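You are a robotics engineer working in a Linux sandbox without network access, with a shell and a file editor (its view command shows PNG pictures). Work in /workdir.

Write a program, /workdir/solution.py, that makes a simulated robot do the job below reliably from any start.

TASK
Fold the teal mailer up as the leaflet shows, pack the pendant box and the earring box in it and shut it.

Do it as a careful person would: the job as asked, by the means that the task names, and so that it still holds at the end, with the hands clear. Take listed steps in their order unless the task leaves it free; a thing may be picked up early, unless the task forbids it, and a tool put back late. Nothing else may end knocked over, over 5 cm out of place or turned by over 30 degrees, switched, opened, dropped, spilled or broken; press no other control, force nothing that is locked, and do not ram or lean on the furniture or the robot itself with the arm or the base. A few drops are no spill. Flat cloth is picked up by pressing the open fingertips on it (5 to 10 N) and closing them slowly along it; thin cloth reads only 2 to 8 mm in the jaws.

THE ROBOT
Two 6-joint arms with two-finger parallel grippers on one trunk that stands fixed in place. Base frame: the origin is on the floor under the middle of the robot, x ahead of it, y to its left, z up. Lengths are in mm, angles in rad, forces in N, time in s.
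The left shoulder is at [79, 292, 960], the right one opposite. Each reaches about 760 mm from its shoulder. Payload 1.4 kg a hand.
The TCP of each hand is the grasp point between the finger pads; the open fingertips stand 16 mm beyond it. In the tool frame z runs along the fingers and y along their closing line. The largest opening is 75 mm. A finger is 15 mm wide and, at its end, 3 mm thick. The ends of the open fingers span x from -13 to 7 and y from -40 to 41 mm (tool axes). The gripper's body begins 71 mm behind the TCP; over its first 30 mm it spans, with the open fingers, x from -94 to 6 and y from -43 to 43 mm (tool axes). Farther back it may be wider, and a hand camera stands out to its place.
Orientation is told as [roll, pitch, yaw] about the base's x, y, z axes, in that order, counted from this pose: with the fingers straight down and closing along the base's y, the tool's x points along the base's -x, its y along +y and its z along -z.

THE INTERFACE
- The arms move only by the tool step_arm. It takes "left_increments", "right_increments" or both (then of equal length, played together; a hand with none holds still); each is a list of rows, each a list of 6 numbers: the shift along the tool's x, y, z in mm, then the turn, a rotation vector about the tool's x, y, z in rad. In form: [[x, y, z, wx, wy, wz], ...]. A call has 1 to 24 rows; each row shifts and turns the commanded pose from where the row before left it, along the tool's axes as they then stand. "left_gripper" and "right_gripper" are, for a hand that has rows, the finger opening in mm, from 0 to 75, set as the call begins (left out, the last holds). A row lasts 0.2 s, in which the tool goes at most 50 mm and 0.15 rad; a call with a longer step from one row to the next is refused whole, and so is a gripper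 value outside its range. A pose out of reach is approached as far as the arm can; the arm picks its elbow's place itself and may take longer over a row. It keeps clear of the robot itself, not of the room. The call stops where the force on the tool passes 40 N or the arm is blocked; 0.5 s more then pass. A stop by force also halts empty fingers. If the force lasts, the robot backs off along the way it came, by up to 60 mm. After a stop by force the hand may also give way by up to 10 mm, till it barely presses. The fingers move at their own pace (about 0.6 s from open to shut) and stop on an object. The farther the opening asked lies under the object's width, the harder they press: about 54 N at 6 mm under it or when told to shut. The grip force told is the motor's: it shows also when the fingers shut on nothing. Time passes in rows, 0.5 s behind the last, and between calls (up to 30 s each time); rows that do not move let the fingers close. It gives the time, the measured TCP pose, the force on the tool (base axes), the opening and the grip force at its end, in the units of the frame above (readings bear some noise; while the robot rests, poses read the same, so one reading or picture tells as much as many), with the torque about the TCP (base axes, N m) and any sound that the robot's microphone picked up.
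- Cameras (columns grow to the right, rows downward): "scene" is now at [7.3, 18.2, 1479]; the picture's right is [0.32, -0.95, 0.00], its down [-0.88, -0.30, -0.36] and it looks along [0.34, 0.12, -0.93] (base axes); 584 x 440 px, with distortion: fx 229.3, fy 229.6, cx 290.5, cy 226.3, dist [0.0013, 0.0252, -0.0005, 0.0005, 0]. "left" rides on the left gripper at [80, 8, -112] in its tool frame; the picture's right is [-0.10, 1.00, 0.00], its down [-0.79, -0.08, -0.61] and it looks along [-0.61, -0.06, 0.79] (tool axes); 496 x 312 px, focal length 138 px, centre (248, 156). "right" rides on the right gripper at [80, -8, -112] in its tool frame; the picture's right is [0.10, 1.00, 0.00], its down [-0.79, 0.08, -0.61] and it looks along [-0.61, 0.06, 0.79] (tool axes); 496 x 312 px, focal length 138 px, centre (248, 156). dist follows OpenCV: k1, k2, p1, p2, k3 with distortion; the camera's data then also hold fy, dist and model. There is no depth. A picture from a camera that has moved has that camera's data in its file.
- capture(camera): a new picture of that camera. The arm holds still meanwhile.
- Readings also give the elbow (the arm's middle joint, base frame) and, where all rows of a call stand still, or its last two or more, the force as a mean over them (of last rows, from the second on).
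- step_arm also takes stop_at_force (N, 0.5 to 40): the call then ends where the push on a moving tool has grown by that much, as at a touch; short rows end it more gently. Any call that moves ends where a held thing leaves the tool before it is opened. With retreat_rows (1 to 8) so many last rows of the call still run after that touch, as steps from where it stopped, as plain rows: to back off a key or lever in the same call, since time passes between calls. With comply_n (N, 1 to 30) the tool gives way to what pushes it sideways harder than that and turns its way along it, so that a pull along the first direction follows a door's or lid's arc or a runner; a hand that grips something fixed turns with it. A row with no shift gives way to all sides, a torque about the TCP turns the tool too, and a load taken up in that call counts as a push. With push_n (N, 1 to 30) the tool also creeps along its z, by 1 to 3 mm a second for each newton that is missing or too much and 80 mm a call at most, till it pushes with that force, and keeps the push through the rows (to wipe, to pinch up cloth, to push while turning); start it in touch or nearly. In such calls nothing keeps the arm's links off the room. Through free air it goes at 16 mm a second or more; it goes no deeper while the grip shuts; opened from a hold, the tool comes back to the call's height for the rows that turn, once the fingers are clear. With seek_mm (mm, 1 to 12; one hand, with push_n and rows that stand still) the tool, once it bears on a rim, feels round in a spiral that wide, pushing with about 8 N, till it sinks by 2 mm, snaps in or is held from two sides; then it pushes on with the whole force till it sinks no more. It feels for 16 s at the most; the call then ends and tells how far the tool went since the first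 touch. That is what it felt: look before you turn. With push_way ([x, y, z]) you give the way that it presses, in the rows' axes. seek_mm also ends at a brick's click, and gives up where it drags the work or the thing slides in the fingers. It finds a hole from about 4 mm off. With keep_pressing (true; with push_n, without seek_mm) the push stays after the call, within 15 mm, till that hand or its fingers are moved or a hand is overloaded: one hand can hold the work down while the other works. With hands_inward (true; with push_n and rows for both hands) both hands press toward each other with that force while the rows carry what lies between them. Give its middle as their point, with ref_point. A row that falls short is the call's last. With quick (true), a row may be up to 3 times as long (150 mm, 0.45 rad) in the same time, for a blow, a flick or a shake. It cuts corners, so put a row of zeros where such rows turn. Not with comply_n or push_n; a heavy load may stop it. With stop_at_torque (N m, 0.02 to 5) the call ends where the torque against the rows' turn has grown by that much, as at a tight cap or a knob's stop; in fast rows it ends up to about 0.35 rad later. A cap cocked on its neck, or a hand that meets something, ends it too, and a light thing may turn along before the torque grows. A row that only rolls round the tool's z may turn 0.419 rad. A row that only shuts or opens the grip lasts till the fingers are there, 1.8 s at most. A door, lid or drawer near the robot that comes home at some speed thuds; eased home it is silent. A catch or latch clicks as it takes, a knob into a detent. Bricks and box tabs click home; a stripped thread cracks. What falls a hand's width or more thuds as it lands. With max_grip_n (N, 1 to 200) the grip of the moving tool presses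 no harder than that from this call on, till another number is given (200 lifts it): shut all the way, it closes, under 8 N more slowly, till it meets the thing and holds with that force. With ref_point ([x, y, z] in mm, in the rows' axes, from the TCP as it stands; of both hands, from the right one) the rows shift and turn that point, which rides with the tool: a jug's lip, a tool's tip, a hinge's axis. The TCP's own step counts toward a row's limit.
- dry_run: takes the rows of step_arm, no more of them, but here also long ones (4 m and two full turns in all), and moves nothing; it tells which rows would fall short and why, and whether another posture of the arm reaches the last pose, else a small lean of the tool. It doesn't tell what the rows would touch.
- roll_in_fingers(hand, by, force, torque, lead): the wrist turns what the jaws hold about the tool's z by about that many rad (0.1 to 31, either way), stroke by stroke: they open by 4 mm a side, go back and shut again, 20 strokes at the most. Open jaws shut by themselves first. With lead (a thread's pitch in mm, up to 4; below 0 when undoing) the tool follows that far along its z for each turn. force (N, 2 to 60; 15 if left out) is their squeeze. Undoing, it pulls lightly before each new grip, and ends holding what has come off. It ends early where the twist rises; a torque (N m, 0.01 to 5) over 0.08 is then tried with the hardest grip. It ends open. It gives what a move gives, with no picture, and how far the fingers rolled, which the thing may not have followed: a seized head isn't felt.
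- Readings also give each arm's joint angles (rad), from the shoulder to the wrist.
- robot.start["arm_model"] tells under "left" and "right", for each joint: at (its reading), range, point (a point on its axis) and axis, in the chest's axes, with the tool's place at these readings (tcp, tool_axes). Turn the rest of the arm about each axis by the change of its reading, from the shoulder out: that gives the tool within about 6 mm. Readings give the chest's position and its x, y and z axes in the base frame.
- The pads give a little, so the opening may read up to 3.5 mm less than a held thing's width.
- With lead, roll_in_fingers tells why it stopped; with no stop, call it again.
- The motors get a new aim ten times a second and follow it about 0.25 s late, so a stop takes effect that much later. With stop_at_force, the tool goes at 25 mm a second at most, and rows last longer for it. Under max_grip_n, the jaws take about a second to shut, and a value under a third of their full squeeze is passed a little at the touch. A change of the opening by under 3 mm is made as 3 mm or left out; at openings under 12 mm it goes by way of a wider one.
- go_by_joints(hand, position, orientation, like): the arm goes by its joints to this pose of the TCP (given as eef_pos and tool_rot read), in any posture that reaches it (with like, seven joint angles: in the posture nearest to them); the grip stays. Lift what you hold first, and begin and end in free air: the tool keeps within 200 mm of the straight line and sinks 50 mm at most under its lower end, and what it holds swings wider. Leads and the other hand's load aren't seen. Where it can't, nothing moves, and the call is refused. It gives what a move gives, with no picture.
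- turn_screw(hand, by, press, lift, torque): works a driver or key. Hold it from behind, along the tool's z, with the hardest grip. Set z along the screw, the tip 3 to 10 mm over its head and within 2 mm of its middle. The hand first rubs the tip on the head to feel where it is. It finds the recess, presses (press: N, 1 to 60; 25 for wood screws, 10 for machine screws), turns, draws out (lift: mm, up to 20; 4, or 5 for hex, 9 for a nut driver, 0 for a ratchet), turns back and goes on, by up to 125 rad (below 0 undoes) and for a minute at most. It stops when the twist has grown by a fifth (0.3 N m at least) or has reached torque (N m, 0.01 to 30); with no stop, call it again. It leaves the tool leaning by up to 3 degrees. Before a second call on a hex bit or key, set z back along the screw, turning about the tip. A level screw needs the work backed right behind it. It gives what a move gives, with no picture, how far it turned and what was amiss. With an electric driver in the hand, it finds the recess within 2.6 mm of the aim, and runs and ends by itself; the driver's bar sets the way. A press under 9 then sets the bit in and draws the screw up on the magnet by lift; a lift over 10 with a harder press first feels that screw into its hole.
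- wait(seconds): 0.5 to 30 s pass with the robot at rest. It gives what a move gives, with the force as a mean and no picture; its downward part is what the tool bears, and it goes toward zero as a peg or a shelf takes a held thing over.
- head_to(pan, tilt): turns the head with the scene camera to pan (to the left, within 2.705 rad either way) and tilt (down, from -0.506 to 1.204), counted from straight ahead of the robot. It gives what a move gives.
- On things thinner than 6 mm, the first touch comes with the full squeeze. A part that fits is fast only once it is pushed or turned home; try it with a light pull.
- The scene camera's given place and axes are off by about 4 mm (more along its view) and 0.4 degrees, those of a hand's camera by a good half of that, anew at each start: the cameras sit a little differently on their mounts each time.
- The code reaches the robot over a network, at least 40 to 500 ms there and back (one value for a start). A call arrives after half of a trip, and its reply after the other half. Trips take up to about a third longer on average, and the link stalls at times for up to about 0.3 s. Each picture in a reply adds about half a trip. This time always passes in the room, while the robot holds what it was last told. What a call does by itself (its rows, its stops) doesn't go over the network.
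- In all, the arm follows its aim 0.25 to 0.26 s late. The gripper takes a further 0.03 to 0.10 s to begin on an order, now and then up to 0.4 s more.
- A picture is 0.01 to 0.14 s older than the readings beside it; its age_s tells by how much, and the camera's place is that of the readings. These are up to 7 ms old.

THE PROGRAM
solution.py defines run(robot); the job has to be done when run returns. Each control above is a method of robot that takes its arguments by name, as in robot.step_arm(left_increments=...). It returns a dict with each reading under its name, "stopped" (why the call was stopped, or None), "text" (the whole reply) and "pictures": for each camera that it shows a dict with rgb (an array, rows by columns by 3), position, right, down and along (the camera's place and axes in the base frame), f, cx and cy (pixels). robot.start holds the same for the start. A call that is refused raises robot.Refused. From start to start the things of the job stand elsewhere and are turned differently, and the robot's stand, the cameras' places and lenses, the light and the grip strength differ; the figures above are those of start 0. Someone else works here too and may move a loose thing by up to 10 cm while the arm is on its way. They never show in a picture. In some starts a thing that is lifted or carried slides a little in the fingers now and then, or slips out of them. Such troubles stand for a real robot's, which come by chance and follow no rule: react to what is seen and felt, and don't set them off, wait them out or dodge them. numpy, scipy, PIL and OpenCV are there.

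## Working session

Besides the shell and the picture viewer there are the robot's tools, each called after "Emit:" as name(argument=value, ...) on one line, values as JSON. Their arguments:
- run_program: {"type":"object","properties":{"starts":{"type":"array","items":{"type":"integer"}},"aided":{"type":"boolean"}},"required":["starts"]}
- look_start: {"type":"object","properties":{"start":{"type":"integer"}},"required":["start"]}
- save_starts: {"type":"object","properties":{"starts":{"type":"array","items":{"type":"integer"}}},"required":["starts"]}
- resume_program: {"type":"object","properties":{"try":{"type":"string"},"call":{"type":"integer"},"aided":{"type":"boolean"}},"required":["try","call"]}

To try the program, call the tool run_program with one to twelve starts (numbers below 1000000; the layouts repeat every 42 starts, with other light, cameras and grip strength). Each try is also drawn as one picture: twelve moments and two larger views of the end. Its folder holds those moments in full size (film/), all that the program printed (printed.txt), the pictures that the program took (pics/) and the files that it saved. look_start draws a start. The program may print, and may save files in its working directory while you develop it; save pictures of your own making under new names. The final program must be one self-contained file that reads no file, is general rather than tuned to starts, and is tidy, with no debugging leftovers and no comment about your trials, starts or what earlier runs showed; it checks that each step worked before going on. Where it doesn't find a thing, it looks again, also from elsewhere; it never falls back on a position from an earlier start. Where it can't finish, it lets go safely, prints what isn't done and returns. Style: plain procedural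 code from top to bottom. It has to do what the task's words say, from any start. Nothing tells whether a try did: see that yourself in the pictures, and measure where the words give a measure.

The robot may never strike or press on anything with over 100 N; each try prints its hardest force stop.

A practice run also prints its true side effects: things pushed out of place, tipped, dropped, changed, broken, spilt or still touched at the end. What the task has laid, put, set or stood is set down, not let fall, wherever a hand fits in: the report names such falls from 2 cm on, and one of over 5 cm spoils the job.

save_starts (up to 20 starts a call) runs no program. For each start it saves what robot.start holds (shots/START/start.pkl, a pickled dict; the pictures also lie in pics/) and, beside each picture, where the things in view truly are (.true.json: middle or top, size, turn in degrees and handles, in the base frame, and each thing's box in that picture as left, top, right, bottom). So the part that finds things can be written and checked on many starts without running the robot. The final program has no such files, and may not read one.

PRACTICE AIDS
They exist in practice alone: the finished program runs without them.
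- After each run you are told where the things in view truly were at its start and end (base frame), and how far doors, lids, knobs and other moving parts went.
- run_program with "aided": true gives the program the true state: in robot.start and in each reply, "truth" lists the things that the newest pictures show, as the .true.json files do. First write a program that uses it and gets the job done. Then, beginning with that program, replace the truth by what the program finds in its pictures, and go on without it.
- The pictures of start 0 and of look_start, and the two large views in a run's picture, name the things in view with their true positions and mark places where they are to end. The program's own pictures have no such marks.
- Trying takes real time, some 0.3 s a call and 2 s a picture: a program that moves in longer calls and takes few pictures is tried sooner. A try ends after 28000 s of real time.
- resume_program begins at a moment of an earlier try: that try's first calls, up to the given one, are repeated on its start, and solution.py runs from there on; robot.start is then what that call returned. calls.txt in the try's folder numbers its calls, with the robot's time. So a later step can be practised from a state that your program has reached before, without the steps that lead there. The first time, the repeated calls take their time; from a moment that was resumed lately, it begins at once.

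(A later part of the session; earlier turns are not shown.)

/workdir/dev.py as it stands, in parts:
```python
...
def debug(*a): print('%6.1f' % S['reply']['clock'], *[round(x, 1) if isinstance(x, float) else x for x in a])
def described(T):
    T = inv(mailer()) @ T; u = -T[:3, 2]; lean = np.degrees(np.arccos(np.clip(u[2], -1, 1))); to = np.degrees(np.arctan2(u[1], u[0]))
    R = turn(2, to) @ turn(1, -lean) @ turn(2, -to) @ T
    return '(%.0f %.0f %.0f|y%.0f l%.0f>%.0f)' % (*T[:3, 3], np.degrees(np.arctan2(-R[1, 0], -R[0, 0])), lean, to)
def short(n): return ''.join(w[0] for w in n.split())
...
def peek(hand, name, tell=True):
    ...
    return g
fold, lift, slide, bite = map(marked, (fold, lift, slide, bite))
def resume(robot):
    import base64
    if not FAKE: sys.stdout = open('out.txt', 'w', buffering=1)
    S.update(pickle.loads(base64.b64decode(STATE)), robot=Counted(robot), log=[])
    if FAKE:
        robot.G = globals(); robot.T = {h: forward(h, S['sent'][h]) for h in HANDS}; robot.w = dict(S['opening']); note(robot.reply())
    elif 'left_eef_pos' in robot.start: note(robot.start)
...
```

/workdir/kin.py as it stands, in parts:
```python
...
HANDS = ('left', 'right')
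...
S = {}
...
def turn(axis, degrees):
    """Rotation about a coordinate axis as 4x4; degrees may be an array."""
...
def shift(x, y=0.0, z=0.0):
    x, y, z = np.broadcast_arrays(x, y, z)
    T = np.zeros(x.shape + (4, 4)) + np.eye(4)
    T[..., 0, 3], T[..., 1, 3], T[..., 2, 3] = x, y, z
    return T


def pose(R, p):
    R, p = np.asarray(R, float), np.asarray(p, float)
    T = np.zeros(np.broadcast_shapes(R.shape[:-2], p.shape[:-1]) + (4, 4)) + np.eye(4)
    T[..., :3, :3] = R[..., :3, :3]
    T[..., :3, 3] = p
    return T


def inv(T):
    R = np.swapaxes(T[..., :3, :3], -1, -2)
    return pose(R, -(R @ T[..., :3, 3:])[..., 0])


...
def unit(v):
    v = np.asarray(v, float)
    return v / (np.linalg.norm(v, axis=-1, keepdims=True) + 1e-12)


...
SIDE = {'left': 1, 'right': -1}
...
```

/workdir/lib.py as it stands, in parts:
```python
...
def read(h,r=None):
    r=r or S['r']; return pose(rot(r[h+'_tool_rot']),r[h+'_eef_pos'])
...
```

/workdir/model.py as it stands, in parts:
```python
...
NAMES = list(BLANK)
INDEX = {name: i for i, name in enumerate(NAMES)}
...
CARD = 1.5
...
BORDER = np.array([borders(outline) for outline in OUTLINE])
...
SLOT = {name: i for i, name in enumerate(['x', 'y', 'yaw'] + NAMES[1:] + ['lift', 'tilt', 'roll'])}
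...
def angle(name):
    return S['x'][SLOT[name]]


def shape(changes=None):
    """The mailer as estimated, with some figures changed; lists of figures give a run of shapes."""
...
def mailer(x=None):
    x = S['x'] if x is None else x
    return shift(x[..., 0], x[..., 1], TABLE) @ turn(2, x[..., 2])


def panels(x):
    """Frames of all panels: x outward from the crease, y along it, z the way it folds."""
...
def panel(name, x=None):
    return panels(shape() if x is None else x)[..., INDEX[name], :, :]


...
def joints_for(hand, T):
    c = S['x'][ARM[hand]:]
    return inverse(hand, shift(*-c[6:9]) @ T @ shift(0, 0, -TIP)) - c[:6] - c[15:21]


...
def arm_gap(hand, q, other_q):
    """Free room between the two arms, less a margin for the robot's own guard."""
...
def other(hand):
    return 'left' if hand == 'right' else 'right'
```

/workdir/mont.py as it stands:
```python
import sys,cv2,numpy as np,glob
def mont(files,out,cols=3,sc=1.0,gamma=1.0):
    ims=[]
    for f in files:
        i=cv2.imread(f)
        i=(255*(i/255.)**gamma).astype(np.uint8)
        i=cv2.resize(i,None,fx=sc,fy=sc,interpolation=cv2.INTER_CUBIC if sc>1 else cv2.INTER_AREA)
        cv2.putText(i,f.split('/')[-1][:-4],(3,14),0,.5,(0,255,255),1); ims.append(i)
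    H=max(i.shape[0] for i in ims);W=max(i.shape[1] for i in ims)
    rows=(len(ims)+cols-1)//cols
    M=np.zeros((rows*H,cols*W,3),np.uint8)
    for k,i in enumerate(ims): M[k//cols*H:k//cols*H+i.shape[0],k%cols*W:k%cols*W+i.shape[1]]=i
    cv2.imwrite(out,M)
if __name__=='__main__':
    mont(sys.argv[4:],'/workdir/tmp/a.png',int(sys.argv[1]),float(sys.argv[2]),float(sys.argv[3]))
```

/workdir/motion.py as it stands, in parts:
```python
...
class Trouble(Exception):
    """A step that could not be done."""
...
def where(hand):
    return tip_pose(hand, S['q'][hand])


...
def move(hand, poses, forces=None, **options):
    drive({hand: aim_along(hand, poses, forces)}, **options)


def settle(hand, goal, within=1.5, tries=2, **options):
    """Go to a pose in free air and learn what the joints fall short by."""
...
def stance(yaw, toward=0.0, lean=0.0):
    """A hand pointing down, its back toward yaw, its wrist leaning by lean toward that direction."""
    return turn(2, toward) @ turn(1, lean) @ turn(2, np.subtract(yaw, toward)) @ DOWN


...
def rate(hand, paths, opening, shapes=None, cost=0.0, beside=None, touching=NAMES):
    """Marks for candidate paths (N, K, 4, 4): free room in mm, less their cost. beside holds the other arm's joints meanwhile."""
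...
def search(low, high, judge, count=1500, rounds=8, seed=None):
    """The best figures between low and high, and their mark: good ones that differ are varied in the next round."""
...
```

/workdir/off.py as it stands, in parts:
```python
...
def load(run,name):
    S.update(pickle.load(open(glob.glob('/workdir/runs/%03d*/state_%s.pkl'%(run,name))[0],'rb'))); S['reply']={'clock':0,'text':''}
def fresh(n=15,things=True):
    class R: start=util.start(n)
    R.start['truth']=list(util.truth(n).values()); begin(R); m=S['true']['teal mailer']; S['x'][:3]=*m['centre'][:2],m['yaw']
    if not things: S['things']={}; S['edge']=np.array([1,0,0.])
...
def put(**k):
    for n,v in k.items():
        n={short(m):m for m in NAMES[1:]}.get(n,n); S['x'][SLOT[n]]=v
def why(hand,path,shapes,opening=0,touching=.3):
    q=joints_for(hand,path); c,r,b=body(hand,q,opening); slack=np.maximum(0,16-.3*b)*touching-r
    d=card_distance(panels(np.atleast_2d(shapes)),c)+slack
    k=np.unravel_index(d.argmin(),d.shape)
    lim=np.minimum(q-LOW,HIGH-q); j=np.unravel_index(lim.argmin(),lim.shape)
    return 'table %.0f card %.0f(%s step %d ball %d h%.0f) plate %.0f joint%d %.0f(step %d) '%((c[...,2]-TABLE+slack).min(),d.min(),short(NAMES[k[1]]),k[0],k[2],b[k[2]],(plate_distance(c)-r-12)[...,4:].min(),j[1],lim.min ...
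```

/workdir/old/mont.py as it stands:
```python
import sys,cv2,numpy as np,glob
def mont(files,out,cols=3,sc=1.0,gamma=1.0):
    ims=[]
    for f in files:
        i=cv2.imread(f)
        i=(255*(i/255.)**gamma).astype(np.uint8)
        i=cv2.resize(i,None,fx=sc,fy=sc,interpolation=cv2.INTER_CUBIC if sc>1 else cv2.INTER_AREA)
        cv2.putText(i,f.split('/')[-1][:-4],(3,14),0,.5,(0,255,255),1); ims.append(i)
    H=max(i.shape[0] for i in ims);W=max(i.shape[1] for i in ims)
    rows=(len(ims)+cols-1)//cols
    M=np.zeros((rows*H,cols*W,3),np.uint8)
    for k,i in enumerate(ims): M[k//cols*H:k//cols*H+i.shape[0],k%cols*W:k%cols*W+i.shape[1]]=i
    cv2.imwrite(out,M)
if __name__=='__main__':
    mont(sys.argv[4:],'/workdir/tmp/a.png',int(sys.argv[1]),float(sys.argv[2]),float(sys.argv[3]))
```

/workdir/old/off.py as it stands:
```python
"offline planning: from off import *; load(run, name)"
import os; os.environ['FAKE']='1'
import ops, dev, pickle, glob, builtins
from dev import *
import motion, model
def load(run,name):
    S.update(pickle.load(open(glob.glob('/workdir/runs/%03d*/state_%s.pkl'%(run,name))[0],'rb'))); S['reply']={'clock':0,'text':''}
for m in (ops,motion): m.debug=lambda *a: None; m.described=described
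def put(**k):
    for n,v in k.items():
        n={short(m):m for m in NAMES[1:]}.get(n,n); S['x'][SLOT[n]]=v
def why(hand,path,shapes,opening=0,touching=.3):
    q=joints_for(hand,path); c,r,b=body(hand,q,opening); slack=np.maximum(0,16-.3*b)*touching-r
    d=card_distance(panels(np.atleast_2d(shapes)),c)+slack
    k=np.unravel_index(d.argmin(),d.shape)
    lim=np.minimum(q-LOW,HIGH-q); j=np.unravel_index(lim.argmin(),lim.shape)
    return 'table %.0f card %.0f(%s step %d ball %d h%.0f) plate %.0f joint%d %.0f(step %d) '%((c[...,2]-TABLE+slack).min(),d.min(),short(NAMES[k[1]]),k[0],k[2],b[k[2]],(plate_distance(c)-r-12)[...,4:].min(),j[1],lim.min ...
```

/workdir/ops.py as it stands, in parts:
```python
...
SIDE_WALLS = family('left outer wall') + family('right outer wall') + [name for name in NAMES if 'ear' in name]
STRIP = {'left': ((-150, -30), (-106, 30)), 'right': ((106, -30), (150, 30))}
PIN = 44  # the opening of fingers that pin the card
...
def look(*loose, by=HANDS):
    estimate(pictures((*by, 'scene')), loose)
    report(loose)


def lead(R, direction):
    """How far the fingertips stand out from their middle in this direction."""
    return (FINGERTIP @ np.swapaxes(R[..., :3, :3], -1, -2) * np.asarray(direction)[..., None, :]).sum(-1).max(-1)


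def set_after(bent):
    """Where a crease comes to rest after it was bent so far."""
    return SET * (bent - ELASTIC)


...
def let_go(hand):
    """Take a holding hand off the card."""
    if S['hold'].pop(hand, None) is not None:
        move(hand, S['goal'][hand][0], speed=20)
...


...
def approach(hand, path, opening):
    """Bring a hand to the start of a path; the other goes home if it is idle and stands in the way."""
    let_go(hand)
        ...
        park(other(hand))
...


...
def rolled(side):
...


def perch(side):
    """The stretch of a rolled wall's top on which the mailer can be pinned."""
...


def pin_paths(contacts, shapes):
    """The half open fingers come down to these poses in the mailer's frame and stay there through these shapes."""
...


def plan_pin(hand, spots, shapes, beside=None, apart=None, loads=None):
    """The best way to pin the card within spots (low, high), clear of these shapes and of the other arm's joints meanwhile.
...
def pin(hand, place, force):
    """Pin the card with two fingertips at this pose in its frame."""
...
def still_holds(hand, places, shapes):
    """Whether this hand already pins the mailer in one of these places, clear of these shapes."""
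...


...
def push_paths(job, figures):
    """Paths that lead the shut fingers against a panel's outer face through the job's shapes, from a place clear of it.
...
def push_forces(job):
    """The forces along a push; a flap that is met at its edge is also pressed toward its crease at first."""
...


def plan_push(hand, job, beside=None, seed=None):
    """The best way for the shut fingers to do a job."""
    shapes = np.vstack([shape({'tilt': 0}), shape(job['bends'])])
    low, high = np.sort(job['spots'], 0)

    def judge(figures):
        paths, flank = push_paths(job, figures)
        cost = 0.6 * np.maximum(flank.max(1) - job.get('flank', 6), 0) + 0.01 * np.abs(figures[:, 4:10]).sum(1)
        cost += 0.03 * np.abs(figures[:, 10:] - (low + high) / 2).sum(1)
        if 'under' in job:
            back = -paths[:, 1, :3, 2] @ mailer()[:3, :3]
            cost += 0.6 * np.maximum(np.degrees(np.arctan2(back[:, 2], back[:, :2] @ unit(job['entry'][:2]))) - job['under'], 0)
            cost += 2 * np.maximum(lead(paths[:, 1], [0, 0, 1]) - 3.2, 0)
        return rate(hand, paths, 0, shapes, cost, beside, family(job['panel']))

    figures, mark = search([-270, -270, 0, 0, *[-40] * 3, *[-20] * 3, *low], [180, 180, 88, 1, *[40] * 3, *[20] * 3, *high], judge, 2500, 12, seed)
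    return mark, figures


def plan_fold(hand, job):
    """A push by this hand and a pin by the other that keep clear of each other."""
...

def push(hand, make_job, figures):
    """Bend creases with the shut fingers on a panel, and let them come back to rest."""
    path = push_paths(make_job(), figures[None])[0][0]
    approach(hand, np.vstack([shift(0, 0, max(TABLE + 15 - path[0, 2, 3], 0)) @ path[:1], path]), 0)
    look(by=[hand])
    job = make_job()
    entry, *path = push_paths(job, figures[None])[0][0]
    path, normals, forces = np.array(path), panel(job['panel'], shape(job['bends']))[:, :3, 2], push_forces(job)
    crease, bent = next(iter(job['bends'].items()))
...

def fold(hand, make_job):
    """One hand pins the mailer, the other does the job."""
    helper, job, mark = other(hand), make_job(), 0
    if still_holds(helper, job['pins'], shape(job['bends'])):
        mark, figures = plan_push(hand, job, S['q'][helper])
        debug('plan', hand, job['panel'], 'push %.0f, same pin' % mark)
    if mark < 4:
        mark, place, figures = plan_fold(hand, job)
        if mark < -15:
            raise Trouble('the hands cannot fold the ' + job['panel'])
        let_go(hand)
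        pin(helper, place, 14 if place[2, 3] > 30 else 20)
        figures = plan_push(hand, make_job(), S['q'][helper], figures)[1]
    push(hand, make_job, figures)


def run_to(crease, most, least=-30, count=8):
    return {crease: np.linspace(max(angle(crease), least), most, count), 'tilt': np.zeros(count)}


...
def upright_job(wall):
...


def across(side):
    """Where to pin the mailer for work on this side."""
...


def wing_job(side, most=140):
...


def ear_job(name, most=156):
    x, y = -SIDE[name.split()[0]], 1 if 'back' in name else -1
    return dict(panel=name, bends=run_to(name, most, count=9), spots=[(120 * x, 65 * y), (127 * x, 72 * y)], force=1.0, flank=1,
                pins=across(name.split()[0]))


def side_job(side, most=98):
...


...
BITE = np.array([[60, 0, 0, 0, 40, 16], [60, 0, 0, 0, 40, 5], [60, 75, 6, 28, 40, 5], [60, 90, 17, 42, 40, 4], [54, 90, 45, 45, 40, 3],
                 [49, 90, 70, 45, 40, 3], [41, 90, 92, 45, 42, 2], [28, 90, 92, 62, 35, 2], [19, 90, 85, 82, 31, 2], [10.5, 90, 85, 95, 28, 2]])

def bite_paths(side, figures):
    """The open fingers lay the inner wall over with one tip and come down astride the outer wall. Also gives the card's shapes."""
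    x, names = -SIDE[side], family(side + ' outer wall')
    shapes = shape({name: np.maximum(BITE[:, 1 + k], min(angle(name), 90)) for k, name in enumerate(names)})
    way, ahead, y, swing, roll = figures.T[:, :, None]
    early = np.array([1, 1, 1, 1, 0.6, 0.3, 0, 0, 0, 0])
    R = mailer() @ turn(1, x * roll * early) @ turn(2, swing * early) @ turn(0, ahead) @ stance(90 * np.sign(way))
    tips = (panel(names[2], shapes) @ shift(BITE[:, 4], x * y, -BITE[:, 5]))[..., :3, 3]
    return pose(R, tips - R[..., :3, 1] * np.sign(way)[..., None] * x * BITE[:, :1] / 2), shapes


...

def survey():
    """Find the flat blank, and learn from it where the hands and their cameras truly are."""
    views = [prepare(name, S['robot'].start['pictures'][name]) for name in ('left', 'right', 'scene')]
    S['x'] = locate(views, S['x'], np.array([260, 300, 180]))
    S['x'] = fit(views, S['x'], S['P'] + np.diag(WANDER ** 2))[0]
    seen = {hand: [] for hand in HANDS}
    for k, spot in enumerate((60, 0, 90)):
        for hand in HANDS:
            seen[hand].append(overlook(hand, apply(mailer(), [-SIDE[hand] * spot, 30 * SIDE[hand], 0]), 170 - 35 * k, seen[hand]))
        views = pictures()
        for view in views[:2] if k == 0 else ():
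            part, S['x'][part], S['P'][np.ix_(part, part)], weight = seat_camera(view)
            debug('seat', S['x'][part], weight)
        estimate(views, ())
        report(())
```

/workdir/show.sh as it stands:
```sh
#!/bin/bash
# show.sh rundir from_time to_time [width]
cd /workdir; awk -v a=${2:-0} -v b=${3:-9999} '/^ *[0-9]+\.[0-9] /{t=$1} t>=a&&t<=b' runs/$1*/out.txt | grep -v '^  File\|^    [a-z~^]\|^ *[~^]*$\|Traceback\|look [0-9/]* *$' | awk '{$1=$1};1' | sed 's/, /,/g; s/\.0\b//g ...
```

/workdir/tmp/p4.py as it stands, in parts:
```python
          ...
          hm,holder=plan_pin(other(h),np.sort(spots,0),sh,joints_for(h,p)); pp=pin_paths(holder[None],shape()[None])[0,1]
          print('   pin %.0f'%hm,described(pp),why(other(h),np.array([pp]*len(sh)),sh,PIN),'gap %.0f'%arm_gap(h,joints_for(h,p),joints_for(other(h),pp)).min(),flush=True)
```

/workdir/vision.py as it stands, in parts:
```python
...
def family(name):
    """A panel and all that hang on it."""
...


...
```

```bash
cd /workdir; cp ops.py old/ops_070.py; python3 - <<'E'
s=open('ops.py').read()
a=s.index("def plan_push(hand, job"); b=s.index("def push(hand, make_job")
s=s[:a]+'''def plan_push(hand, job, beside=None, seed=None):
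    """The best way for the shut fingers to do a job: its mark, its figures and its path through the job's shapes."""
    shapes = np.vstack([shape({'tilt': 0}), shape(job['bends'])])
    low, high = np.sort(job['spots'], 0)

    def judge(figures):
        paths, flank = push_paths(job, figures)
        cost = 0.6 * np.maximum(flank.max(1) - job.get('flank', 6), 0) + 0.01 * np.abs(figures[:, 4:10]).sum(1)
        cost += 0.03 * np.abs(figures[:, 10:] - (low + high) / 2).sum(1)
        if 'under' in job:
            back = -paths[:, 1, :3, 2] @ mailer()[:3, :3]
            cost += 0.6 * np.maximum(np.degrees(np.arctan2(back[:, 2], back[:, :2] @ unit(job['entry'][:2]))) - job['under'], 0)
            cost += 2 * np.maximum(lead(paths[:, 1], [0, 0, 1]) - 3.2, 0)
        return rate(hand, paths, 0, shapes, cost, beside, family(job['panel']))

    figures, mark = search([-270, -270, 0, 0, *[-40] * 3, *[-20] * 3, *low], [180, 180, 88, 1, *[40] * 3, *[20] * 3, *high], judge, 2500, 12, seed)
    return mark, figures, push_paths(job, figures[None])[0][0, 1:]


'''+s[b:]
a=s.index("def fold(hand, make_job)"); b=s.index("def run_to(")
s=s[:a]+'''def fork_paths(job, figures):
    """Paths on which the nearly shut fingers slip over a panel's edge, turn with it and come off again.
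    Also gives how deep the panel sits between them."""
    frames = panel(job['panel'], shape(job['bends']))
    way, first, last, out, along = figures.T[:, :, None]
    slant = first + (last - first) * np.linspace(0, 1, len(frames))
    local = shift(out, along) @ turn(2, slant) @ turn(1, -90) @ turn(2, 90 * np.sign(way))
    lines = BORDER[INDEX[job['panel']]]
    depth = (-(local[..., :2, 3] @ lines[:, :2].T + lines[:, 2]) / np.maximum(-local[..., :2, 2] @ lines[:, :2].T, 0.01)).min(-1)
    paths = frames @ local
    clear = paths @ shift(0, 0, -depth - 16)
    return np.concatenate([clear[:, :1], paths, clear[:, -1:]], 1), depth


def plan_fork(hand, job, beside=None, seed=None):
    shapes = shape(job['bends'])[[0, *range(len(job['bends'][job['panel']])), -1]]

    def judge(figures):
        paths, depth = fork_paths(job, figures)
        cost = 0.6 * np.maximum(np.abs(depth - 30).max(1) - 3, 0) + 0.03 * np.abs(figures[:, 1] - figures[:, 2]) + 0.02 * np.abs(figures[:, 1])
        return rate(hand, paths, 20, shapes, cost, beside, [job['panel']])

    figures, mark = search([-1, -100, -100, 20, -job['width']], [1, 100, 100, 32, job['width']], judge, 2500, 9, seed)
    return mark, figures, fork_paths(job, figures[None])[0][0, 1:-1]


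def fork(hand, make_job, figures):
    """Bend a crease with its panel held loosely between the fingers."""
    approach(hand, fork_paths(make_job(), figures[None])[0][0], 22)
    look(by=[hand])
    job = make_job()
    entry, *path, out = fork_paths(job, figures[None])[0][0]
    debug('fork', hand, figures, described(path[0]), described(path[-1]))
    settle(hand, entry)
    move(hand, path[0], speed=10)
    move(hand, path[0], grip=5)
    move(hand, path[1:-2], speed=10, rest=5)
    debug('   got', described(where(hand)), described(path[-3]), S['reply'][hand + '_force'], S['reply'][hand + '_width'], S['reply'][hand + '_grasp_force'])
    peek(hand, job['panel'])
    move(hand, path[-2:], speed=10)
    move(hand, path[-1], grip=22)
    move(hand, out, speed=12)
    S['x'][SLOT[job['panel']]] = job['bends'][job['panel']][-1]
    look(job['panel'])


def plan_fold(hand, job):
    """Work for this hand and a pin by the other that keep clear of each other."""
    def pinning(path):
        loads = ((inv(mailer()) @ path)[:, :3, 3], push_forces(job) @ mailer()[:3, :3]) if 'force' in job else None
        return max((plan_pin(other(hand), spots, shape(job['bends']), joints_for(hand, path), loads=loads) for spots in job['pins']), key=lambda plan: plan[0])

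    plan = job.get('how', PUSH)[0]
    mark, figures, path = plan(hand, job)
    held, place = pinning(path)
    if held < min(mark, 5):
        mark, figures, path = plan(hand, job, joints_for(other(hand), mailer() @ place), figures)
        held, place = pinning(path)
    debug('plan', hand, job['panel'], 'work %.0f pin %.0f' % (mark, held))
    return min(mark, held), place, figures


def fold(hand, make_job):
    """One hand pins the mailer, the other does the job."""
    helper, job, mark = other(hand), make_job(), 0
    plan, work = job.get('how', PUSH)
    if still_holds(helper, job['pins'], shape(job['bends'])):
        mark, figures, _ = plan(hand, job, S['q'][helper])
        debug('plan', hand, job['panel'], 'work %.0f, same pin' % mark)
    if mark < job.get('fair', 4):
        mark, place, figures = plan_fold(hand, job)
        if mark < -15:
            raise Trouble('the hands cannot fold the ' + job['panel'])
        let_go(hand)
        pin(helper, place, 14 if place[2, 3] > 30 else 20)
        figures = plan(hand, make_job(), S['q'][helper], figures)[1]
    work(hand, make_job, figures)


PUSH, FORK = (plan_push, push), (plan_fork, fork)


'''+s[b:]
s=s.replace('''def ear_job(name''','''def there_and_back(crease, most, rest):
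    return {crease: np.r_[np.linspace(angle(crease), most, 5), (most + rest) / 2, rest], 'tilt': np.zeros(7)}


def flatten_job(most=-34):
    return dict(how=FORK, panel='left lid wing', bends=there_and_back('left lid wing', most, -6), width=25, pins=[STRIP['right']] + across('left'))


def tuck_job(side, most=102):
    return dict(how=FORK, panel='tuck flap', bends=there_and_back('tuck flap', most, set_after(most)), width=55, pins=across(side))


def ear_job(name''')
a=s.index("def bite_paths("); b=s.index("def survey():")
s=s[:a]+'''def bite_paths(job, figures):
    """The open fingers lay the inner wall over with one tip and come down astride the outer wall."""
    x = -SIDE[job['panel'].split()[0]]
    way, ahead, y, swing, roll = figures.T[:, :, None]
    early = np.array([1, 1, 1, 1, 0.6, 0.3, 0, 0, 0, 0])
    R = mailer() @ turn(1, x * roll * early) @ turn(2, swing * early) @ turn(0, ahead) @ stance(90 * np.sign(way))
    tips = (panel(job['panel'], shape(job['bends'])) @ shift(BITE[:, 4], x * y, -BITE[:, 5]))[..., :3, 3]
    return pose(R, tips - R[..., :3, 1] * np.sign(way)[..., None] * x * BITE[:, :1] / 2)


def plan_bite(hand, job, beside=None, seed=None):
    shapes = shape(job['bends'])

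    def judge(figures):
        paths = bite_paths(job, figures)
        cost = 0.1 * np.abs(figures[:, 1:] - [10, 0, 0, 38]).sum(1)
        return np.min([rate(hand, paths[:, part], BITE[part[-1], 0], shapes[part], cost, beside, SIDE_WALLS) for part in ([0, 2, 3], [4, 5], [6, 7])], 0)

    figures, mark = search([-1, -30, -22, -20, 25], [1, 45, 22, 20, 50], judge, 300, 7, seed)
    return mark, figures, bite_paths(job, figures[None])[0]


def bite(hand, make_job, figures):
    """Roll a side wall over the ears, till its tab sits in the slot."""
    approach(hand, bite_paths(make_job(), figures[None])[0], BITE[0, 0])
    look(by=[hand])
    job = make_job()
    path, names = bite_paths(job, figures[None])[0], list(job['bends'])
    debug('bite', hand, figures)
    settle(hand, path[0])
    move(hand, path[1:4], speed=8)
    peek(hand, names[2])
    for T, opening in zip(path[4:], BITE[4:, 0]):
        move(hand, T, speed=8, grip=opening, max_grip_n=15)
        debug('biting', S['reply'][hand + '_width'], described(where(hand)), described(T), S['reply'][hand + '_force'])
        peek(hand, names[2])
    for down in (0, 4):
        move(hand, shift(0, 0, -down) @ path[-1], grip=0, max_grip_n=10, speed=3, rest=2)
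        debug('squeezed', S['reply'][hand + '_width'], S['reply'][hand + '_grasp_force'], described(where(hand)), S['reply'][hand + '_force'])
        peek(hand, names[2])
    move(hand, path[-1], grip=30, max_grip_n=200)
    peek(hand, names[2])
    move(hand, path[-1] @ shift(0, 0, -60), speed=12)
    S['x'][[SLOT[name] for name in names + ['front wall', 'back wall']]] = 90
    look(*names)


def bite_job(side):
    bends = {name: np.maximum(BITE[:, 1 + k], min(angle(name), 90)) for k, name in enumerate(family(side + ' outer wall'))}
    return dict(how=(plan_bite, bite), panel=side + ' inner wall', bends=bends, fair=-8,
                pins=[perch(other(side)) if rolled(other(side)) else STRIP[other(side)]])


'''+s[b:]
open('ops.py','w').write(s)
s=open('dev.py').read()
s=s.replace("fold, lift, slide, bite = map(marked, (fold, lift, slide, bite))","fold, lift, slide = map(marked, (fold, lift, slide))")
open('dev.py','w').write(s)
E
cat > tmp/p2.py <<'E'
import sys; sys.path.insert(0,'/workdir')
from off import *
fresh(15,things=False)
def show(h,job,label='',op=0):
    m,holder,f=plan_fold(h,job); sh=shape(job['bends']); 
    pp=pin_paths(holder[None],shape()[None])[0,1]
    m2,f,path=job.get('how',PUSH)[0](h,job,joints_for(other(h),pp),f)
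    print(label,h,'%.0f %.0f'%(m,m2),f,described(path[0]),described(path[len(path)//2]),described(path[-1]),why(h,path,sh,op),'\n   pin',described(pp),why(other(h),np.array([pp]*len(sh)),sh,PIN),'gap %.0f'%arm_gap(h,joints_for(h,path),joints_for(other(h),pp)).min(),flush=True)
def box():
    for n in NAMES[1:]: S['x'][SLOT[n]]=90
    put(l=0,tf=0,llw=0,rlw=0)
E
cat > tmp/p3.py <<'E'
from p2 import *
put(x=400,y=30,yaw=-72,liw=15,riw=15,llw=18,fw=88,bw=88)
show('left',flatten_job(),'flat',20)
put(x=420,y=45,yaw=-80)
show('left',flatten_job(),'flat',20)
box()
for h in HANDS: show(h,tuck_job(h),'tuck',20)
put(llw=88,rlw=88)
for h in HANDS: show(h,tuck_job(h),'tuck',20)
E
cd tmp; time python3 p3.py
```

```text
flat left 14 14 [  0.7 -46.1 -46.1  20.   -2.3] (-101 49 117|y19 l43>-164) (-101 63 117|y-20 l45>157) (-102 58 117|y-5 l44>172) table 118 card 11(llw step 3 ball 37 h28) plate 116 joint5 18(step 4)  
   pin (136 -2 4|y3 l5>3) table 8 card 5(row step 0 ball 17 h2) plate 203 joint5 30(step 0)  gap 95
flat left 13 13 [  0.7 -53.  -53.3  21.7  -0.1] (-103 49 115|y19 l36>-165) (-102 63 115|y-20 l38>157) (-104 58 115|y-5 l37>171) table 116 card 11(llw step 5 ball 38 h28) plate 172 joint3 8(step 4)  
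   pin (139 -4 3|y10 l0>10) table 8 card 5(row step 0 ball 17 h2) plate 201 joint5 25(step 0)  gap 88
tuck left -36 -35 [-0.6 70.  88.  20.  53.9] (-54 51 184|y180 l70>180) (-54 32 169|y114 l87>-169) (-54 35 176|y127 l89>-178) table 93 card -7(llw step 4 ball 58 h62) plate 107 joint3 -3(step 4)  
   pin (91 -20 66|y0 l20>-0) table 69 card 5(row step 0 ball 17 h2) plate 195 joint5 15(step 0)  gap 65
tuck right -3 -2 [ -0.2 -85.6 -86.9  21.3 -44.3] (44 52 185|y180 l86>0) (44 31 169|y-107 l89>-4) (44 34 176|y-128 l88>-3) table 80 card 10(tf step 0 ball 46 h38) plate 135 joint3 1(step 4)  
   pin (-91 -16 66|y180 l29>180) table 68 card 4(low step 0 ball 17 h2) plate 126 joint5 8(step 0)  gap 79
tuck left -41 -36 [-0.7 68.7 87.5 20.2 48.3] (-48 51 184|y180 l69>180) (-48 32 169|y115 l87>-168) (-48 35 176|y127 l89>-178) table 93 card -3(llw step 4 ball 44 h38) plate 107 joint3 -3(step 4)  
   pin (91 -20 66|y-0 l21>0) table 69 card 5(row step 0 ball 17 h2) plate 196 joint5 16(step 0)  gap 63
tuck right -16 -14 [ -1.  -86.1 -88.4  30.7 -51.4] (51 51 195|y180 l86>0) (51 22 171|y-106 l89>-3) (51 26 182|y-127 l89>-1) table 87 card -1(rlw step 4 ball 48 h38) plate 131 joint3 1(step 4)  
   pin (-91 -18 66|y-180 l24>-180) table 69 card 4(lwt step 0 ball 17 h2) plate 129 joint5 6(step 0)  gap 70
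real	0m30.712s
user	0m28.803s
sys	0m2.021s
```

```bash
cd /workdir/tmp; cat > p3.py <<'E'
from p2 import *
put(x=420,y=45,yaw=-80); box(); put(llw=88,rlw=88)
job=tuck_job('left',85); job['bends']['lid']=np.array([0,-3,-6,-9,-12,-6,0])
for h in HANDS:
  for f in ([1,0,0,26,0],[-1,0,0,26,0],[1,-40,-40,26,-40],[-1,-40,-40,26,-40],[1,40,40,26,40],[-1,40,40,26,40]):
    p=fork_paths(job,np.array([f],float))[0][0,1:-1]; q=joints_for(h,p)
    print(h,f,q[0].round(),q[4].round(),why(h,p,shape(job['bends']),20))
for h in HANDS: show(h,job|dict(pins=across(h)),'tuck',20)
E
time python3 p3.py
```

```text
left [1, 0, 0, 26, 0] [-35.  65. -57. 172.   0.  45.] [-53.  33. 116. -25. -58.  60.] table 155 card 11(tf step 3 ball 37 h28) plate 70 joint2 -98(step 0) 
left [-1, 0, 0, 26, 0] [ -27.   43.   53.   84.    0. -127.] [ -46.   22.  137.  -40.  -52. -113.] table 155 card 11(tf step 3 ball 38 h28) plate 51 joint5 -14(step 6) 
left [1, -40, -40, 26, -40] [-44.  77. -57. 194. -22.  29.] [-54.  87. -57. 198. -70. -39.] table 184 card 120(liw step 4 ball 0 h200) plate 177 joint3 -110(step 4) 
left [-1, -40, -40, 26, -40] [ -40.   71.  -57.  199.  -24. -148.] [-56.  85. -57. 204. -69. 137.] table 192 card 129(liw step 4 ball 0 h200) plate 150 joint3 -116(step 4) 
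left [1, 40, 40, 26, 40] [-18.  25.  86.  48.  35.  56.] [-34.  19. 152. -69.  -3.  78.] table 150 card 10(tf step 3 ball 43 h38) plate 25 joint3 19(step 4) 
left [-1, 40, 40, 26, 40] [  -9.   24.  101.   41.   37. -114.] [-16.  25. 151. -73.  15. -98.] table 134 card 4(llw step 4 ball 48 h38) plate 42 joint5 4(step 0) 
right [1, 0, 0, 26, 0] [ 37.  66. -57. 172.  -0. 117.] [ 49.  29. 127. -45.  37. 103.] table 155 card 11(tf step 3 ball 37 h28) plate 54 joint2 -98(step 0) 
right [-1, 0, 0, 26, 0] [ 45.  67. -57. 170.  -0. -55.] [ 58.  38. 110. -33.  45. -72.] table 155 card 11(tf step 3 ball 38 h28) plate 53 joint2 -98(step 0) 
right [1, -40, -40, 26, -40] [ 21.  47.  63.  61. -39. 104.] [ 24.  34. 130. -59. -27.  94.] table 134 card 4(rlw step 4 ball 47 h38) plate 106 joint5 14(step 0) 
right [-1, -40, -40, 26, -40] [ 28.  50.  44.  71. -38. -67.] [ 37.  27. 137. -61. -14. -82.] table 150 card 10(tf step 3 ball 44 h38) plate 58 joint2 3(step 0) 
right [1, 40, 40, 26, 40] [ 51.  72. -57. 194.  29. 138.] [  63.   73.   33.   92.   76. -172.] table 150 card 10(tf step 4 ball 44 h38) plate 69 joint3 -106(step 0) 
right [-1, 40, 40, 26, 40] [ 55.  78. -57. 190.  27. -37.] [ 63.  85. -57. 170.  76.   7.] table 194 card 137(riw step 4 ball 0 h200) plate 177 joint3 -102(step 0) 
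tuck left 7 14 [ 1.  33.4 33.2 32.  17.4] (-17 51 196|y0 l33>180) (-17 41 181|y-18 l61>-129) (-17 29 187|y-14 l53>-133) table 154 card 11(tf step 3 ball 37 h28) plate 29 joint3 26(step 4)  
   pin (91 -13 66|y0 l33>-0) table 68 card 4(rwt step 0 ball 17 h2) plate 205 joint5 20(step 0)  gap 36
tuck right 9 13 [ -0.5 -58.5 -34.9  31.8 -45.6] (46 51 196|y180 l59>0) (46 41 181|y-155 l67>-38) (46 29 187|y-166 l54>-45) table 151 card 11(tf step 3 ball 38 h28) plate 58 joint2 23(step 0)  
   pin (-91 -19 66|y-180 l21>-180) table 69 card 5(lwt step 0 ball 17 h2) plate 130 joint5 5(step 0)  gap 44
real	0m9.048s
user	0m8.613s
sys	0m0.632s
```

```bash
cd /workdir; python3 - <<'E'
s=open('ops.py').read()
s=s.replace('''def tuck_job(side, most=102):
    return dict(how=FORK, panel='tuck flap', bends=there_and_back('tuck flap', most, set_after(most)), width=55, pins=across(side))''','''def tuck_job(side, most=92):
    bends = there_and_back('tuck flap', most, set_after(most - 6)) | {'lid': np.array([angle('lid'), -3, -6, -9, -12, -6, 0])}
    return dict(how=FORK, panel='tuck flap', bends=bends, width=55, pins=across(side))''')
b=s.index("def survey():")
s=s[:b]+'''# ---------------------------------------------------------------- shutting the lid

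# Step by step: the angles of lid and tuck flap, and where the front fingertip is on the flap or, at the end, the rear one on the lid.
SHUT = np.array([[0, 0, 38, 14], [0, 0, 38, 2], [13, 63, 38, 0], [17, 85, 38, 0], [24, 102, 36, 0], [38, 114, 32, 0], [52, 118, 29, 0],
                 [62, 116, 27, 0], [69, 110, 26, 0], [76, 100, 50, 0], [91, 90, 52, 0]])
JAWS = 60


def shut_paths(job, figures):
    """The open fingers come down astride the crease of the tuck flap: one bends the flap in, the other presses the lid."""
    way, pitch, late, x, swing, roll = figures.T[:, :, None]
    early = np.array([1, 1, 1, 1, 0.8, 0.5, 0.2, 0, 0, 0, 0])
    rolled_by = roll * early + [0, 0, 0, 0, 0, 0, -2, -2, 4, 2, 0]
    R = mailer() @ turn(2, swing * early) @ turn(0, rolled_by) @ turn(1, late + (pitch - late) * early) @ stance(90 + 90 * np.sign(way))
    frames, on_lid = panels(shape(job['bends'])), np.arange(len(SHUT)) > 8
    frames = frames[np.arange(len(SHUT)), np.where(on_lid, INDEX['lid'], INDEX['tuck flap'])]
    tips = (frames @ shift(SHUT[:, 2], -x, -CARD - SHUT[:, 3]))[..., :3, 3]
    tips[..., 2] += 6 * np.abs(R[..., 2, 0])
    return pose(R, tips - R[..., :3, 1] * np.sign(way)[..., None] * np.where(on_lid, -JAWS, JAWS)[:, None] / 2)


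def plan_shut(hand, job, beside=None, seed=None):
    def judge(figures):
        cost = 0.05 * np.abs(figures[:, 1:] - [0, 0, 0, 0, 8]).sum(1)
        return rate(hand, shut_paths(job, figures), JAWS, shape(job['bends']), cost, beside, ['lid', 'tuck flap', 'front wall'])

    figures, mark = search([-1, -60, -60, -40, -20, 0], [1, 60, 60, 40, 20, 25], judge, 600, 8, seed)
    return mark, figures, shut_paths(job, figures[None])[0]


def shut(hand, make_job, figures):
    approach(hand, shut_paths(make_job(), figures[None])[0], JAWS)
    look(by=[hand])
    path = shut_paths(make_job(), figures[None])[0]
    debug('shut', hand, figures)
    settle(hand, path[0])
    for k, force in enumerate([0, 1.5, 2, 2, 2, 2, 3, 4, 4, 6]):
        move(hand, path[k + 1], [0, 0, -force], speed=8)
        debug('shutting', SHUT[k + 1, :2], described(where(hand)), described(path[k + 1]), S['reply'][hand + '_force'])
        peek(hand, 'tuck flap')
    move(hand, shift(0, 0, 30) @ path[-1], speed=8)
    S['x'][[SLOT['lid'], SLOT['tuck flap']]] = 90
    look('lid')


def shut_job(side):
    bends = {name: np.where(SHUT[:, k] > 0, SHUT[:, k], angle(name)) for k, name in enumerate(('lid', 'tuck flap'))}
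    return dict(how=(plan_shut, shut), panel='lid', bends=bends, pins=across(side))


'''+s[b:]
open('ops.py','w').write(s)
E
cd tmp; cat > p3.py <<'E'
from p2 import *
put(x=420,y=45,yaw=-80); box(); put(llw=88,rlw=88)
for h in HANDS: show(h,tuck_job(h),'tuck',20)
put(tf=45)
for h in HANDS: show(h,shut_job(h),'shut',60)
put(llw=0,rlw=0,tf=0)
for h in HANDS: show(h,wing_job(h,155),'wing',0)
E
time python3 p3.py
```

```text
tuck left 2 13 [ 0.6 17.2  2.3 24.2 55. ] (-55 52 188|y-0 l17>180) (-55 46 175|y-6 l60>-101) (-55 35 181|y-1 l45>-93) table 139 card 11(tf step 6 ball 42 h28) plate 14 joint3 19(step 0)  
   pin (91 -8 66|y0 l42>-0) table 67 card 4(row step 0 ball 17 h2) plate 212 joint5 22(step 0)  gap 36
tuck right 6 12 [ -1.  -55.2 -18.5  29.8 -46.9] (47 52 194|y180 l55>0) (47 41 178|y-158 l66>-49) (47 31 185|y-172 l48>-65) table 138 card 11(tf step 1 ball 43 h38) plate 25 joint3 15(step 4)  
   pin (-91 -14 66|y180 l32>180) table 68 card 4(lwt step 0 ball 17 h2) plate 126 joint5 8(step 0)  gap 38
shut left -8 6 [ -1.  -14.2 -13.3 -20.7   0.1  12.5] (-21 65 210|y-1 l19>-139) (-21 4 120|y-1 l15>-156) (-21 -31 66|y0 l13>180) table 70 card 2(tf step 7 ball 37 h28) plate 151 joint2 23(step 0)  
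   pin (91 -1 66|y0 l50>-0) table 53 card 4(row step 0 ball 17 h2) plate 220 joint5 24(step 0)  gap 35
shut right -8 5 [ 0.  23.4 24.9  0.9  0.  25. ] (1 63 217|y-175 l34>-44) (1 3 124|y-177 l27>-26) (1 -31 68|y180 l25>0) table 70 card 2(tf step 7 ball 38 h28) plate 152 joint2 24(step 0)  
   pin (-91 -1 66|y180 l49>180) table 55 card 4(low step 0 ball 17 h2) plate 131 joint5 13(step 0)  gap 35
wing left 13 14 [   6.  -270.    70.2    0.4    4.2   -0.3   -1.9    3.4    1.1   -4.  -121.8  156.6] (-122 59 107|y86 l70>170) (-87 10 105|y112 l67>-162) (-47 36 108|y141 l67>-136) table 90 card 5(llw step 1 ball 13 h2) plate 44 joint4 19(step 0)  
   pin (91 -14 66|y0 l20>0) table 69 card 5(row step 0 ball 17 h2) plate 202 joint5 16(step 0)  gap 79
wing right 8 12 [ 65.9 -83.6  82.2   0.4 -34.5   1.7  20.7   4.9 -11.1   6.9 121.7 150. ] (122 59 100|y146 l82>-4) (86 11 99|y137 l71>-23) (48 34 102|y106 l50>-49) table 14 card 4(rlw step 0 ball 20 h7) plate 127 joint4 6(step 0)  
   pin (-91 -13 66|y180 l29>180) table 68 card 4(low step 0 ball 17 h2) plate 130 joint5 8(step 0)  gap 60
real	0m40.536s
user	0m38.633s
sys	0m2.055s
```

```bash
cd /workdir; python3 embed.py 070_start57 499; cat > x2.py <<'E'
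from dev import *
def job(robot):
    resume(robot); S['cheat'] = True
    fold('left', flatten_job)
    fold('left', lambda: upright_job('back wall'))
    fold('left', lambda: bite_job('left'))
    if not rolled('left'): return
    fold('right', lambda: side_job('right'))
    fold('right', lambda: bite_job('right'))
    if not rolled('right'): return
    for n in ('right', 'left'): fold(n, lambda: wing_job(n, 155))
    fold('left', lambda: tuck_job('left'))
    fold('left', lambda: shut_job('left'))
E
./mk.sh kin.py model.py motion.py vision.py ops.py dev.py state.py x2.py; python3 fake.py 15 | cut -c1-150 | grep -v 'biting\|shutting\|squeezed\|got'
```

```text
070_start57 call 499
   0.0 == 499 fold left
   0.0 plan left left lid wing work 13, same pin
   3.7 fork left [  0.1 -57.9 -58.   27.5  -0.9] (-108 45 116|y18 l31>-165) (-109 56 116|y-5 l32>171)
  16.4 == 507 fold left
  16.4 plan left back wall work 11, same pin
  23.2 push left (-75 58 45|y114 l60>164) (-75 57 45|y103 l59>160) (-75 55 45|y103 l49>158)
  32.9 == 516 fold left
  32.9 plan left left inner wall work -3, same pin
  37.0 bite left [ 0.7 22.  -2.3  0.7 37.7]
  54.4 == 529 fold right
  54.4 plan right right outer wall work 7 pin 14
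  69.7 pin left (-91 -6 66|y-0 l18>-180) [0, 0, 0]
  72.8 push right (176 4 5|y73 l57>-12) (145 4 47|y81 l49>-33) (93 4 52|y68 l29>-91)
  86.9 == 546 fold right
  86.9 plan right right inner wall work -3, same pin
  88.4 bite right [ 0.8 21.6 -4.1  0.  38.9]
 106.2 == 559 fold right
 106.2 plan right right lid wing work 11, same pin
 110.9 push right (121 64 107|y73 l76>-4) (103 16 106|y41 l72>-10) (48 38 110|y18 l66>-43)
 123.8 == 567 fold left
 123.8 plan left left lid wing work 13 pin 9
 135.4 pin right (91 -18 66|y-0 l24>0) [0, 0, 0]
 140.5 push left (-120 64 107|y91 l67>167) (-104 17 106|y114 l67>-176) (-48 38 109|y140 l62>-139)
 153.4 == 583 fold left
 153.4 plan left tuck flap work 3, same pin
 153.4 plan left tuck flap work 10 pin -3
 164.0 pin right (91 -6 66|y-0 l50>-0) [0, 0, 0]
 168.9 fork left [ 0.2 21.5 -4.6 23.2 55. ] (-55 55 187|y0 l22>178) (-55 35 181|y2 l45>-83)
 184.5 == 600 fold left
 184.5 plan left lid work 5, same pin
 188.0 shut left [ -0.6 -26.4 -30.8  -0.2   0.6   9.8]
 203.2 == 613 
 203.2 END real 37 cpu 37
calls 114 cpu 37
```

Emit:
resume_program(try="070_start57", call=499, aided=true)

```text
start 57: the program ran to its end; ended at 806 s after 61 calls; force stops 0; side effects: parcel right side is still touched; picture: runs/071_start57/film.png
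truly, at the start (base frame, mm): teal mailer middle [446.0, 45.0, 741.0], turned -75.0 degrees; pendant box middle [646.0, -106.0, 762.0], turned -159.0 degrees; teal mailer inside top [450.0, 46.0, 743.0], turned -75.0 degrees; earring box middle [674.0, -192.0, 761.0], turned -159.0 degrees; teal mailer left front ear middle [339.0, 133.0, 741.0], turned to -0.0 degrees (shut 90.0, open 0.0); teal mailer front wall middle [366.0, 24.0, 741.0], turned to 0.0 degrees (shut 90.0, open 0.0); teal mailer left outer wall middle [415.0, 166.0, 741.0], turned to -0.0 degrees (shut 90.0, open 0.0); teal mailer left wall top middle [406.0, 200.0, 741.0], turned to -0.0 degrees (shut 90.0, open 0.0); teal mailer left inner wall middle [398.0, 233.0, 741.0], turned to -0.0 degrees (shut 90.0, open 0.0); teal mailer left back ear middle [497.0, 175.0, 741.0], turned to 0.0 degrees (shut 90.0, open 0.0); teal mailer right front ear middle [396.0, -84.0, 741.0], turned to -0.0 degrees (shut 90.0, open 0.0); teal mailer back wall middle [527.0, 66.0, 741.0], turned to -0.0 degrees (shut 90.0, open 0.0); teal mailer right outer wall middle [478.0, -76.0, 741.0], turned to -0.0 degrees (shut 90.0, open 0.0); teal mailer left lid wing middle [579.0, 188.0, 741.0], turned to 0.0 degrees (shut 90.0, open 0.0); teal mailer right wall top middle [487.0, -110.0, 741.0], turned to -0.0 degrees (shut 90.0, open 0.0); teal mailer right back ear middle [554.0, -43.0, 741.0], turned to 0.0 degrees (shut 90.0, open 0.0)
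truly, at the end (base frame, mm): teal mailer middle [415.0, 38.0, 742.0], turned -78.0 degrees; pendant box middle [650.0, -105.0, 762.0], turned -160.0 degrees; teal mailer inside top [419.0, 39.0, 743.0], turned -78.0 degrees; earring box middle [676.0, -191.0, 761.0], turned -161.0 degrees; teal mailer right outer wall middle [440.0, -84.0, 741.0], turned to -0.1 degrees (shut 90.0, open 0.0); teal mailer right wall top middle [447.0, -118.0, 741.0], turned to 0.8 degrees (shut 90.0, open 0.0); teal mailer right front ear middle [404.0, -56.0, 772.0], turned to 89.8 degrees (shut 90.0, open 0.0); teal mailer left inner wall middle [393.0, 143.0, 816.0], turned to 36.3 degrees (shut 90.0, open 0.0); teal mailer right back ear middle [464.0, -46.0, 773.0], turned to 84.0 degrees (shut 90.0, open 0.0); teal mailer right inner wall middle [454.0, -150.0, 749.0], turned to 13.0 degrees (shut 90.0, open 0.0); teal mailer left front ear middle [367.0, 121.0, 772.0], turned to 88.8 degrees (shut 90.0, open 0.0); teal mailer left outer wall middle [392.0, 149.0, 766.0], turned to 51.1 degrees (shut 90.0, open 0.0); teal mailer left lid wing middle [452.0, 153.0, 854.0], turned to -3.6 degrees (shut 90.0, open 0.0); teal mailer left back ear middle [426.0, 135.0, 773.0], turned to 85.2 degrees (shut 90.0, open 0.0); teal mailer front wall middle [364.0, 28.0, 773.0], turned to 88.6 degrees (shut 90.0, open 0.0); teal mailer right lid wing middle [493.0, -53.0, 854.0], turned to 0.3 degrees (shut 90.0, open 0.0)
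truly, parts that move: teal mailer left front ear turns from 90 (shut) to 0 (open) degrees: -0 at the start, -15.6 to 165.6 on the way, 88.8 at the end; teal mailer front wall turns from 90 (shut) to 0 (open) degrees: 0 at the start, 0 to 92.7 on the way, 88.6 at the end; teal mailer left outer wall turns from 90 (shut) to 0 (open) degrees: -0 at the start, -0.1 to 96.9 on the way, 51.1 at the end; teal mailer left wall top turns from 90 (shut) to 0 (open) degrees: -0 at the start, -0 to 98.7 on the way, 54.7 at the end; teal mailer left inner wall turns from 90 (shut) to 0 (open) degrees: -0 at the start, -0 to 66.7 on the way, 36.3 at the end; teal mailer left back ear turns from 90 (shut) to 0 (open) degrees: 0 at the start, -15.2 to 154.8 on the way, 85.2 at the end; teal mailer right front ear turns from 90 (shut) to 0 (open) degrees: -0 at the start, -15.6 to 166.7 on the way, 89.8 at the end; teal mailer back wall turns from 90 (shut) to 0 (open) degrees: -0 at the start, -0 to 92.7 on the way, 89.2 at the end
```

```bash
cd /workdir; ./show.sh 071 0 9999 170
```

```text
733.1 == 499 fold left
733.1 plan left left lid wing work 13,same pin
739.8 fork left [ 0.1 -57.9 -58. 27.5 -0.9] (-108 45 116|y18 l31>-165) (-109 56 116|y-5 l32>171)
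748.9 got (-106 66 116|y-33 l34>143) (-105 68 115|y-34 l33>143) [-4.7,0.4,1] 5.4 1.4
peek llw -26
753.8 look 138/171 llw -4
753.8 == 514 fold left
753.8 plan left back wall work 10,same pin
761 push left (-74 58 45|y67 l72>165) (-74 57 45|y62 l64>158) (-74 55 45|y106 l53>159)
769.2 got (-74 56 42|y67 l72>165)(-75 56 44|y61 l65>158)(-77 51 41|y105 l52>158) [4.2,0.9,-0.5]
peek bw 93 lbe 88 at 416,39,742,-79 t0
775.6 look 114/156 bw 89 lbe 85
775.6 == 530 fold left
775.6 plan left left inner wall work -4,same pin
783.2 bite left [ 1. 18.7 -11. 0. 38.8]
peek lbe 90 low 90 lwt 18 liw 37
791.7 biting 53.7 (-70 -5 66|y94 l31>-138) (-73 -10 62|y94 l29>-139) [-2.2,2.8,3.1]
peek lwt 44 liw 40
793.3 biting 47.7 (-71 -6 52|y92 l23>-120) (-73 -10 48|y92 l22>-121) [-2,1.6,2.8]
peek lwt 67 liw 42
794.9 biting 39.3 (-74 -6 39|y90 l20>-90) (-77 -11 36|y90 l19>-90) [-2,2,2.3]
peek lwt 92
795.9 biting 28.5 (-81 -5 37|y90 l20>-90) (-83 -11 34|y90 l19>-90) [1,-1.4,0.1]
peek lwt 99 liw 49
797 biting 19.8 (-85 -5 37|y90 l20>-90) (-87 -11 36|y90 l19>-90) [0.6,0.3,0.8]
peek liw 62
798.4 biting 18.3 (-86 -6 40|y90 l20>-92) (-90 -11 38|y90 l19>-90) [1.9,-0.9,-0.5]
peek lwt 96 liw 66
800 squeezed 18.3 13 (-86 -6 40|y90 l20>-92) [3.1,-0.6,-0.3]
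801.5 squeezed 18.3 12.7 (-86 -6 37|y90 l20>-92) [-0.1,0.1,2.4]
peek low 88 lwt 88 liw 56
805.3 look 210/263 lbe 85 low 51 lwt 55 liw 36 WRONG lwt 87(55) liw 1(36)
805.3 == 560
805.3 END real 122 cpu 10
```

```bash
cd /workdir; ls runs/071_start57/pics | tail -26 | grep png | tr '\n' ' '; P=runs/071_start57/pics; F=$(ls $P/*left.png | tail -5 | head -4); python3 mont.py 2 1.3 0.6 $F
```

```text
593_left.png 595_left.png 597_left.png 599_left.png 601_left.png 603_left.png 605_left.png 607_left.png 609_left.png 611_left.png 613_left.png 614_right.png 615_scene.png 
```

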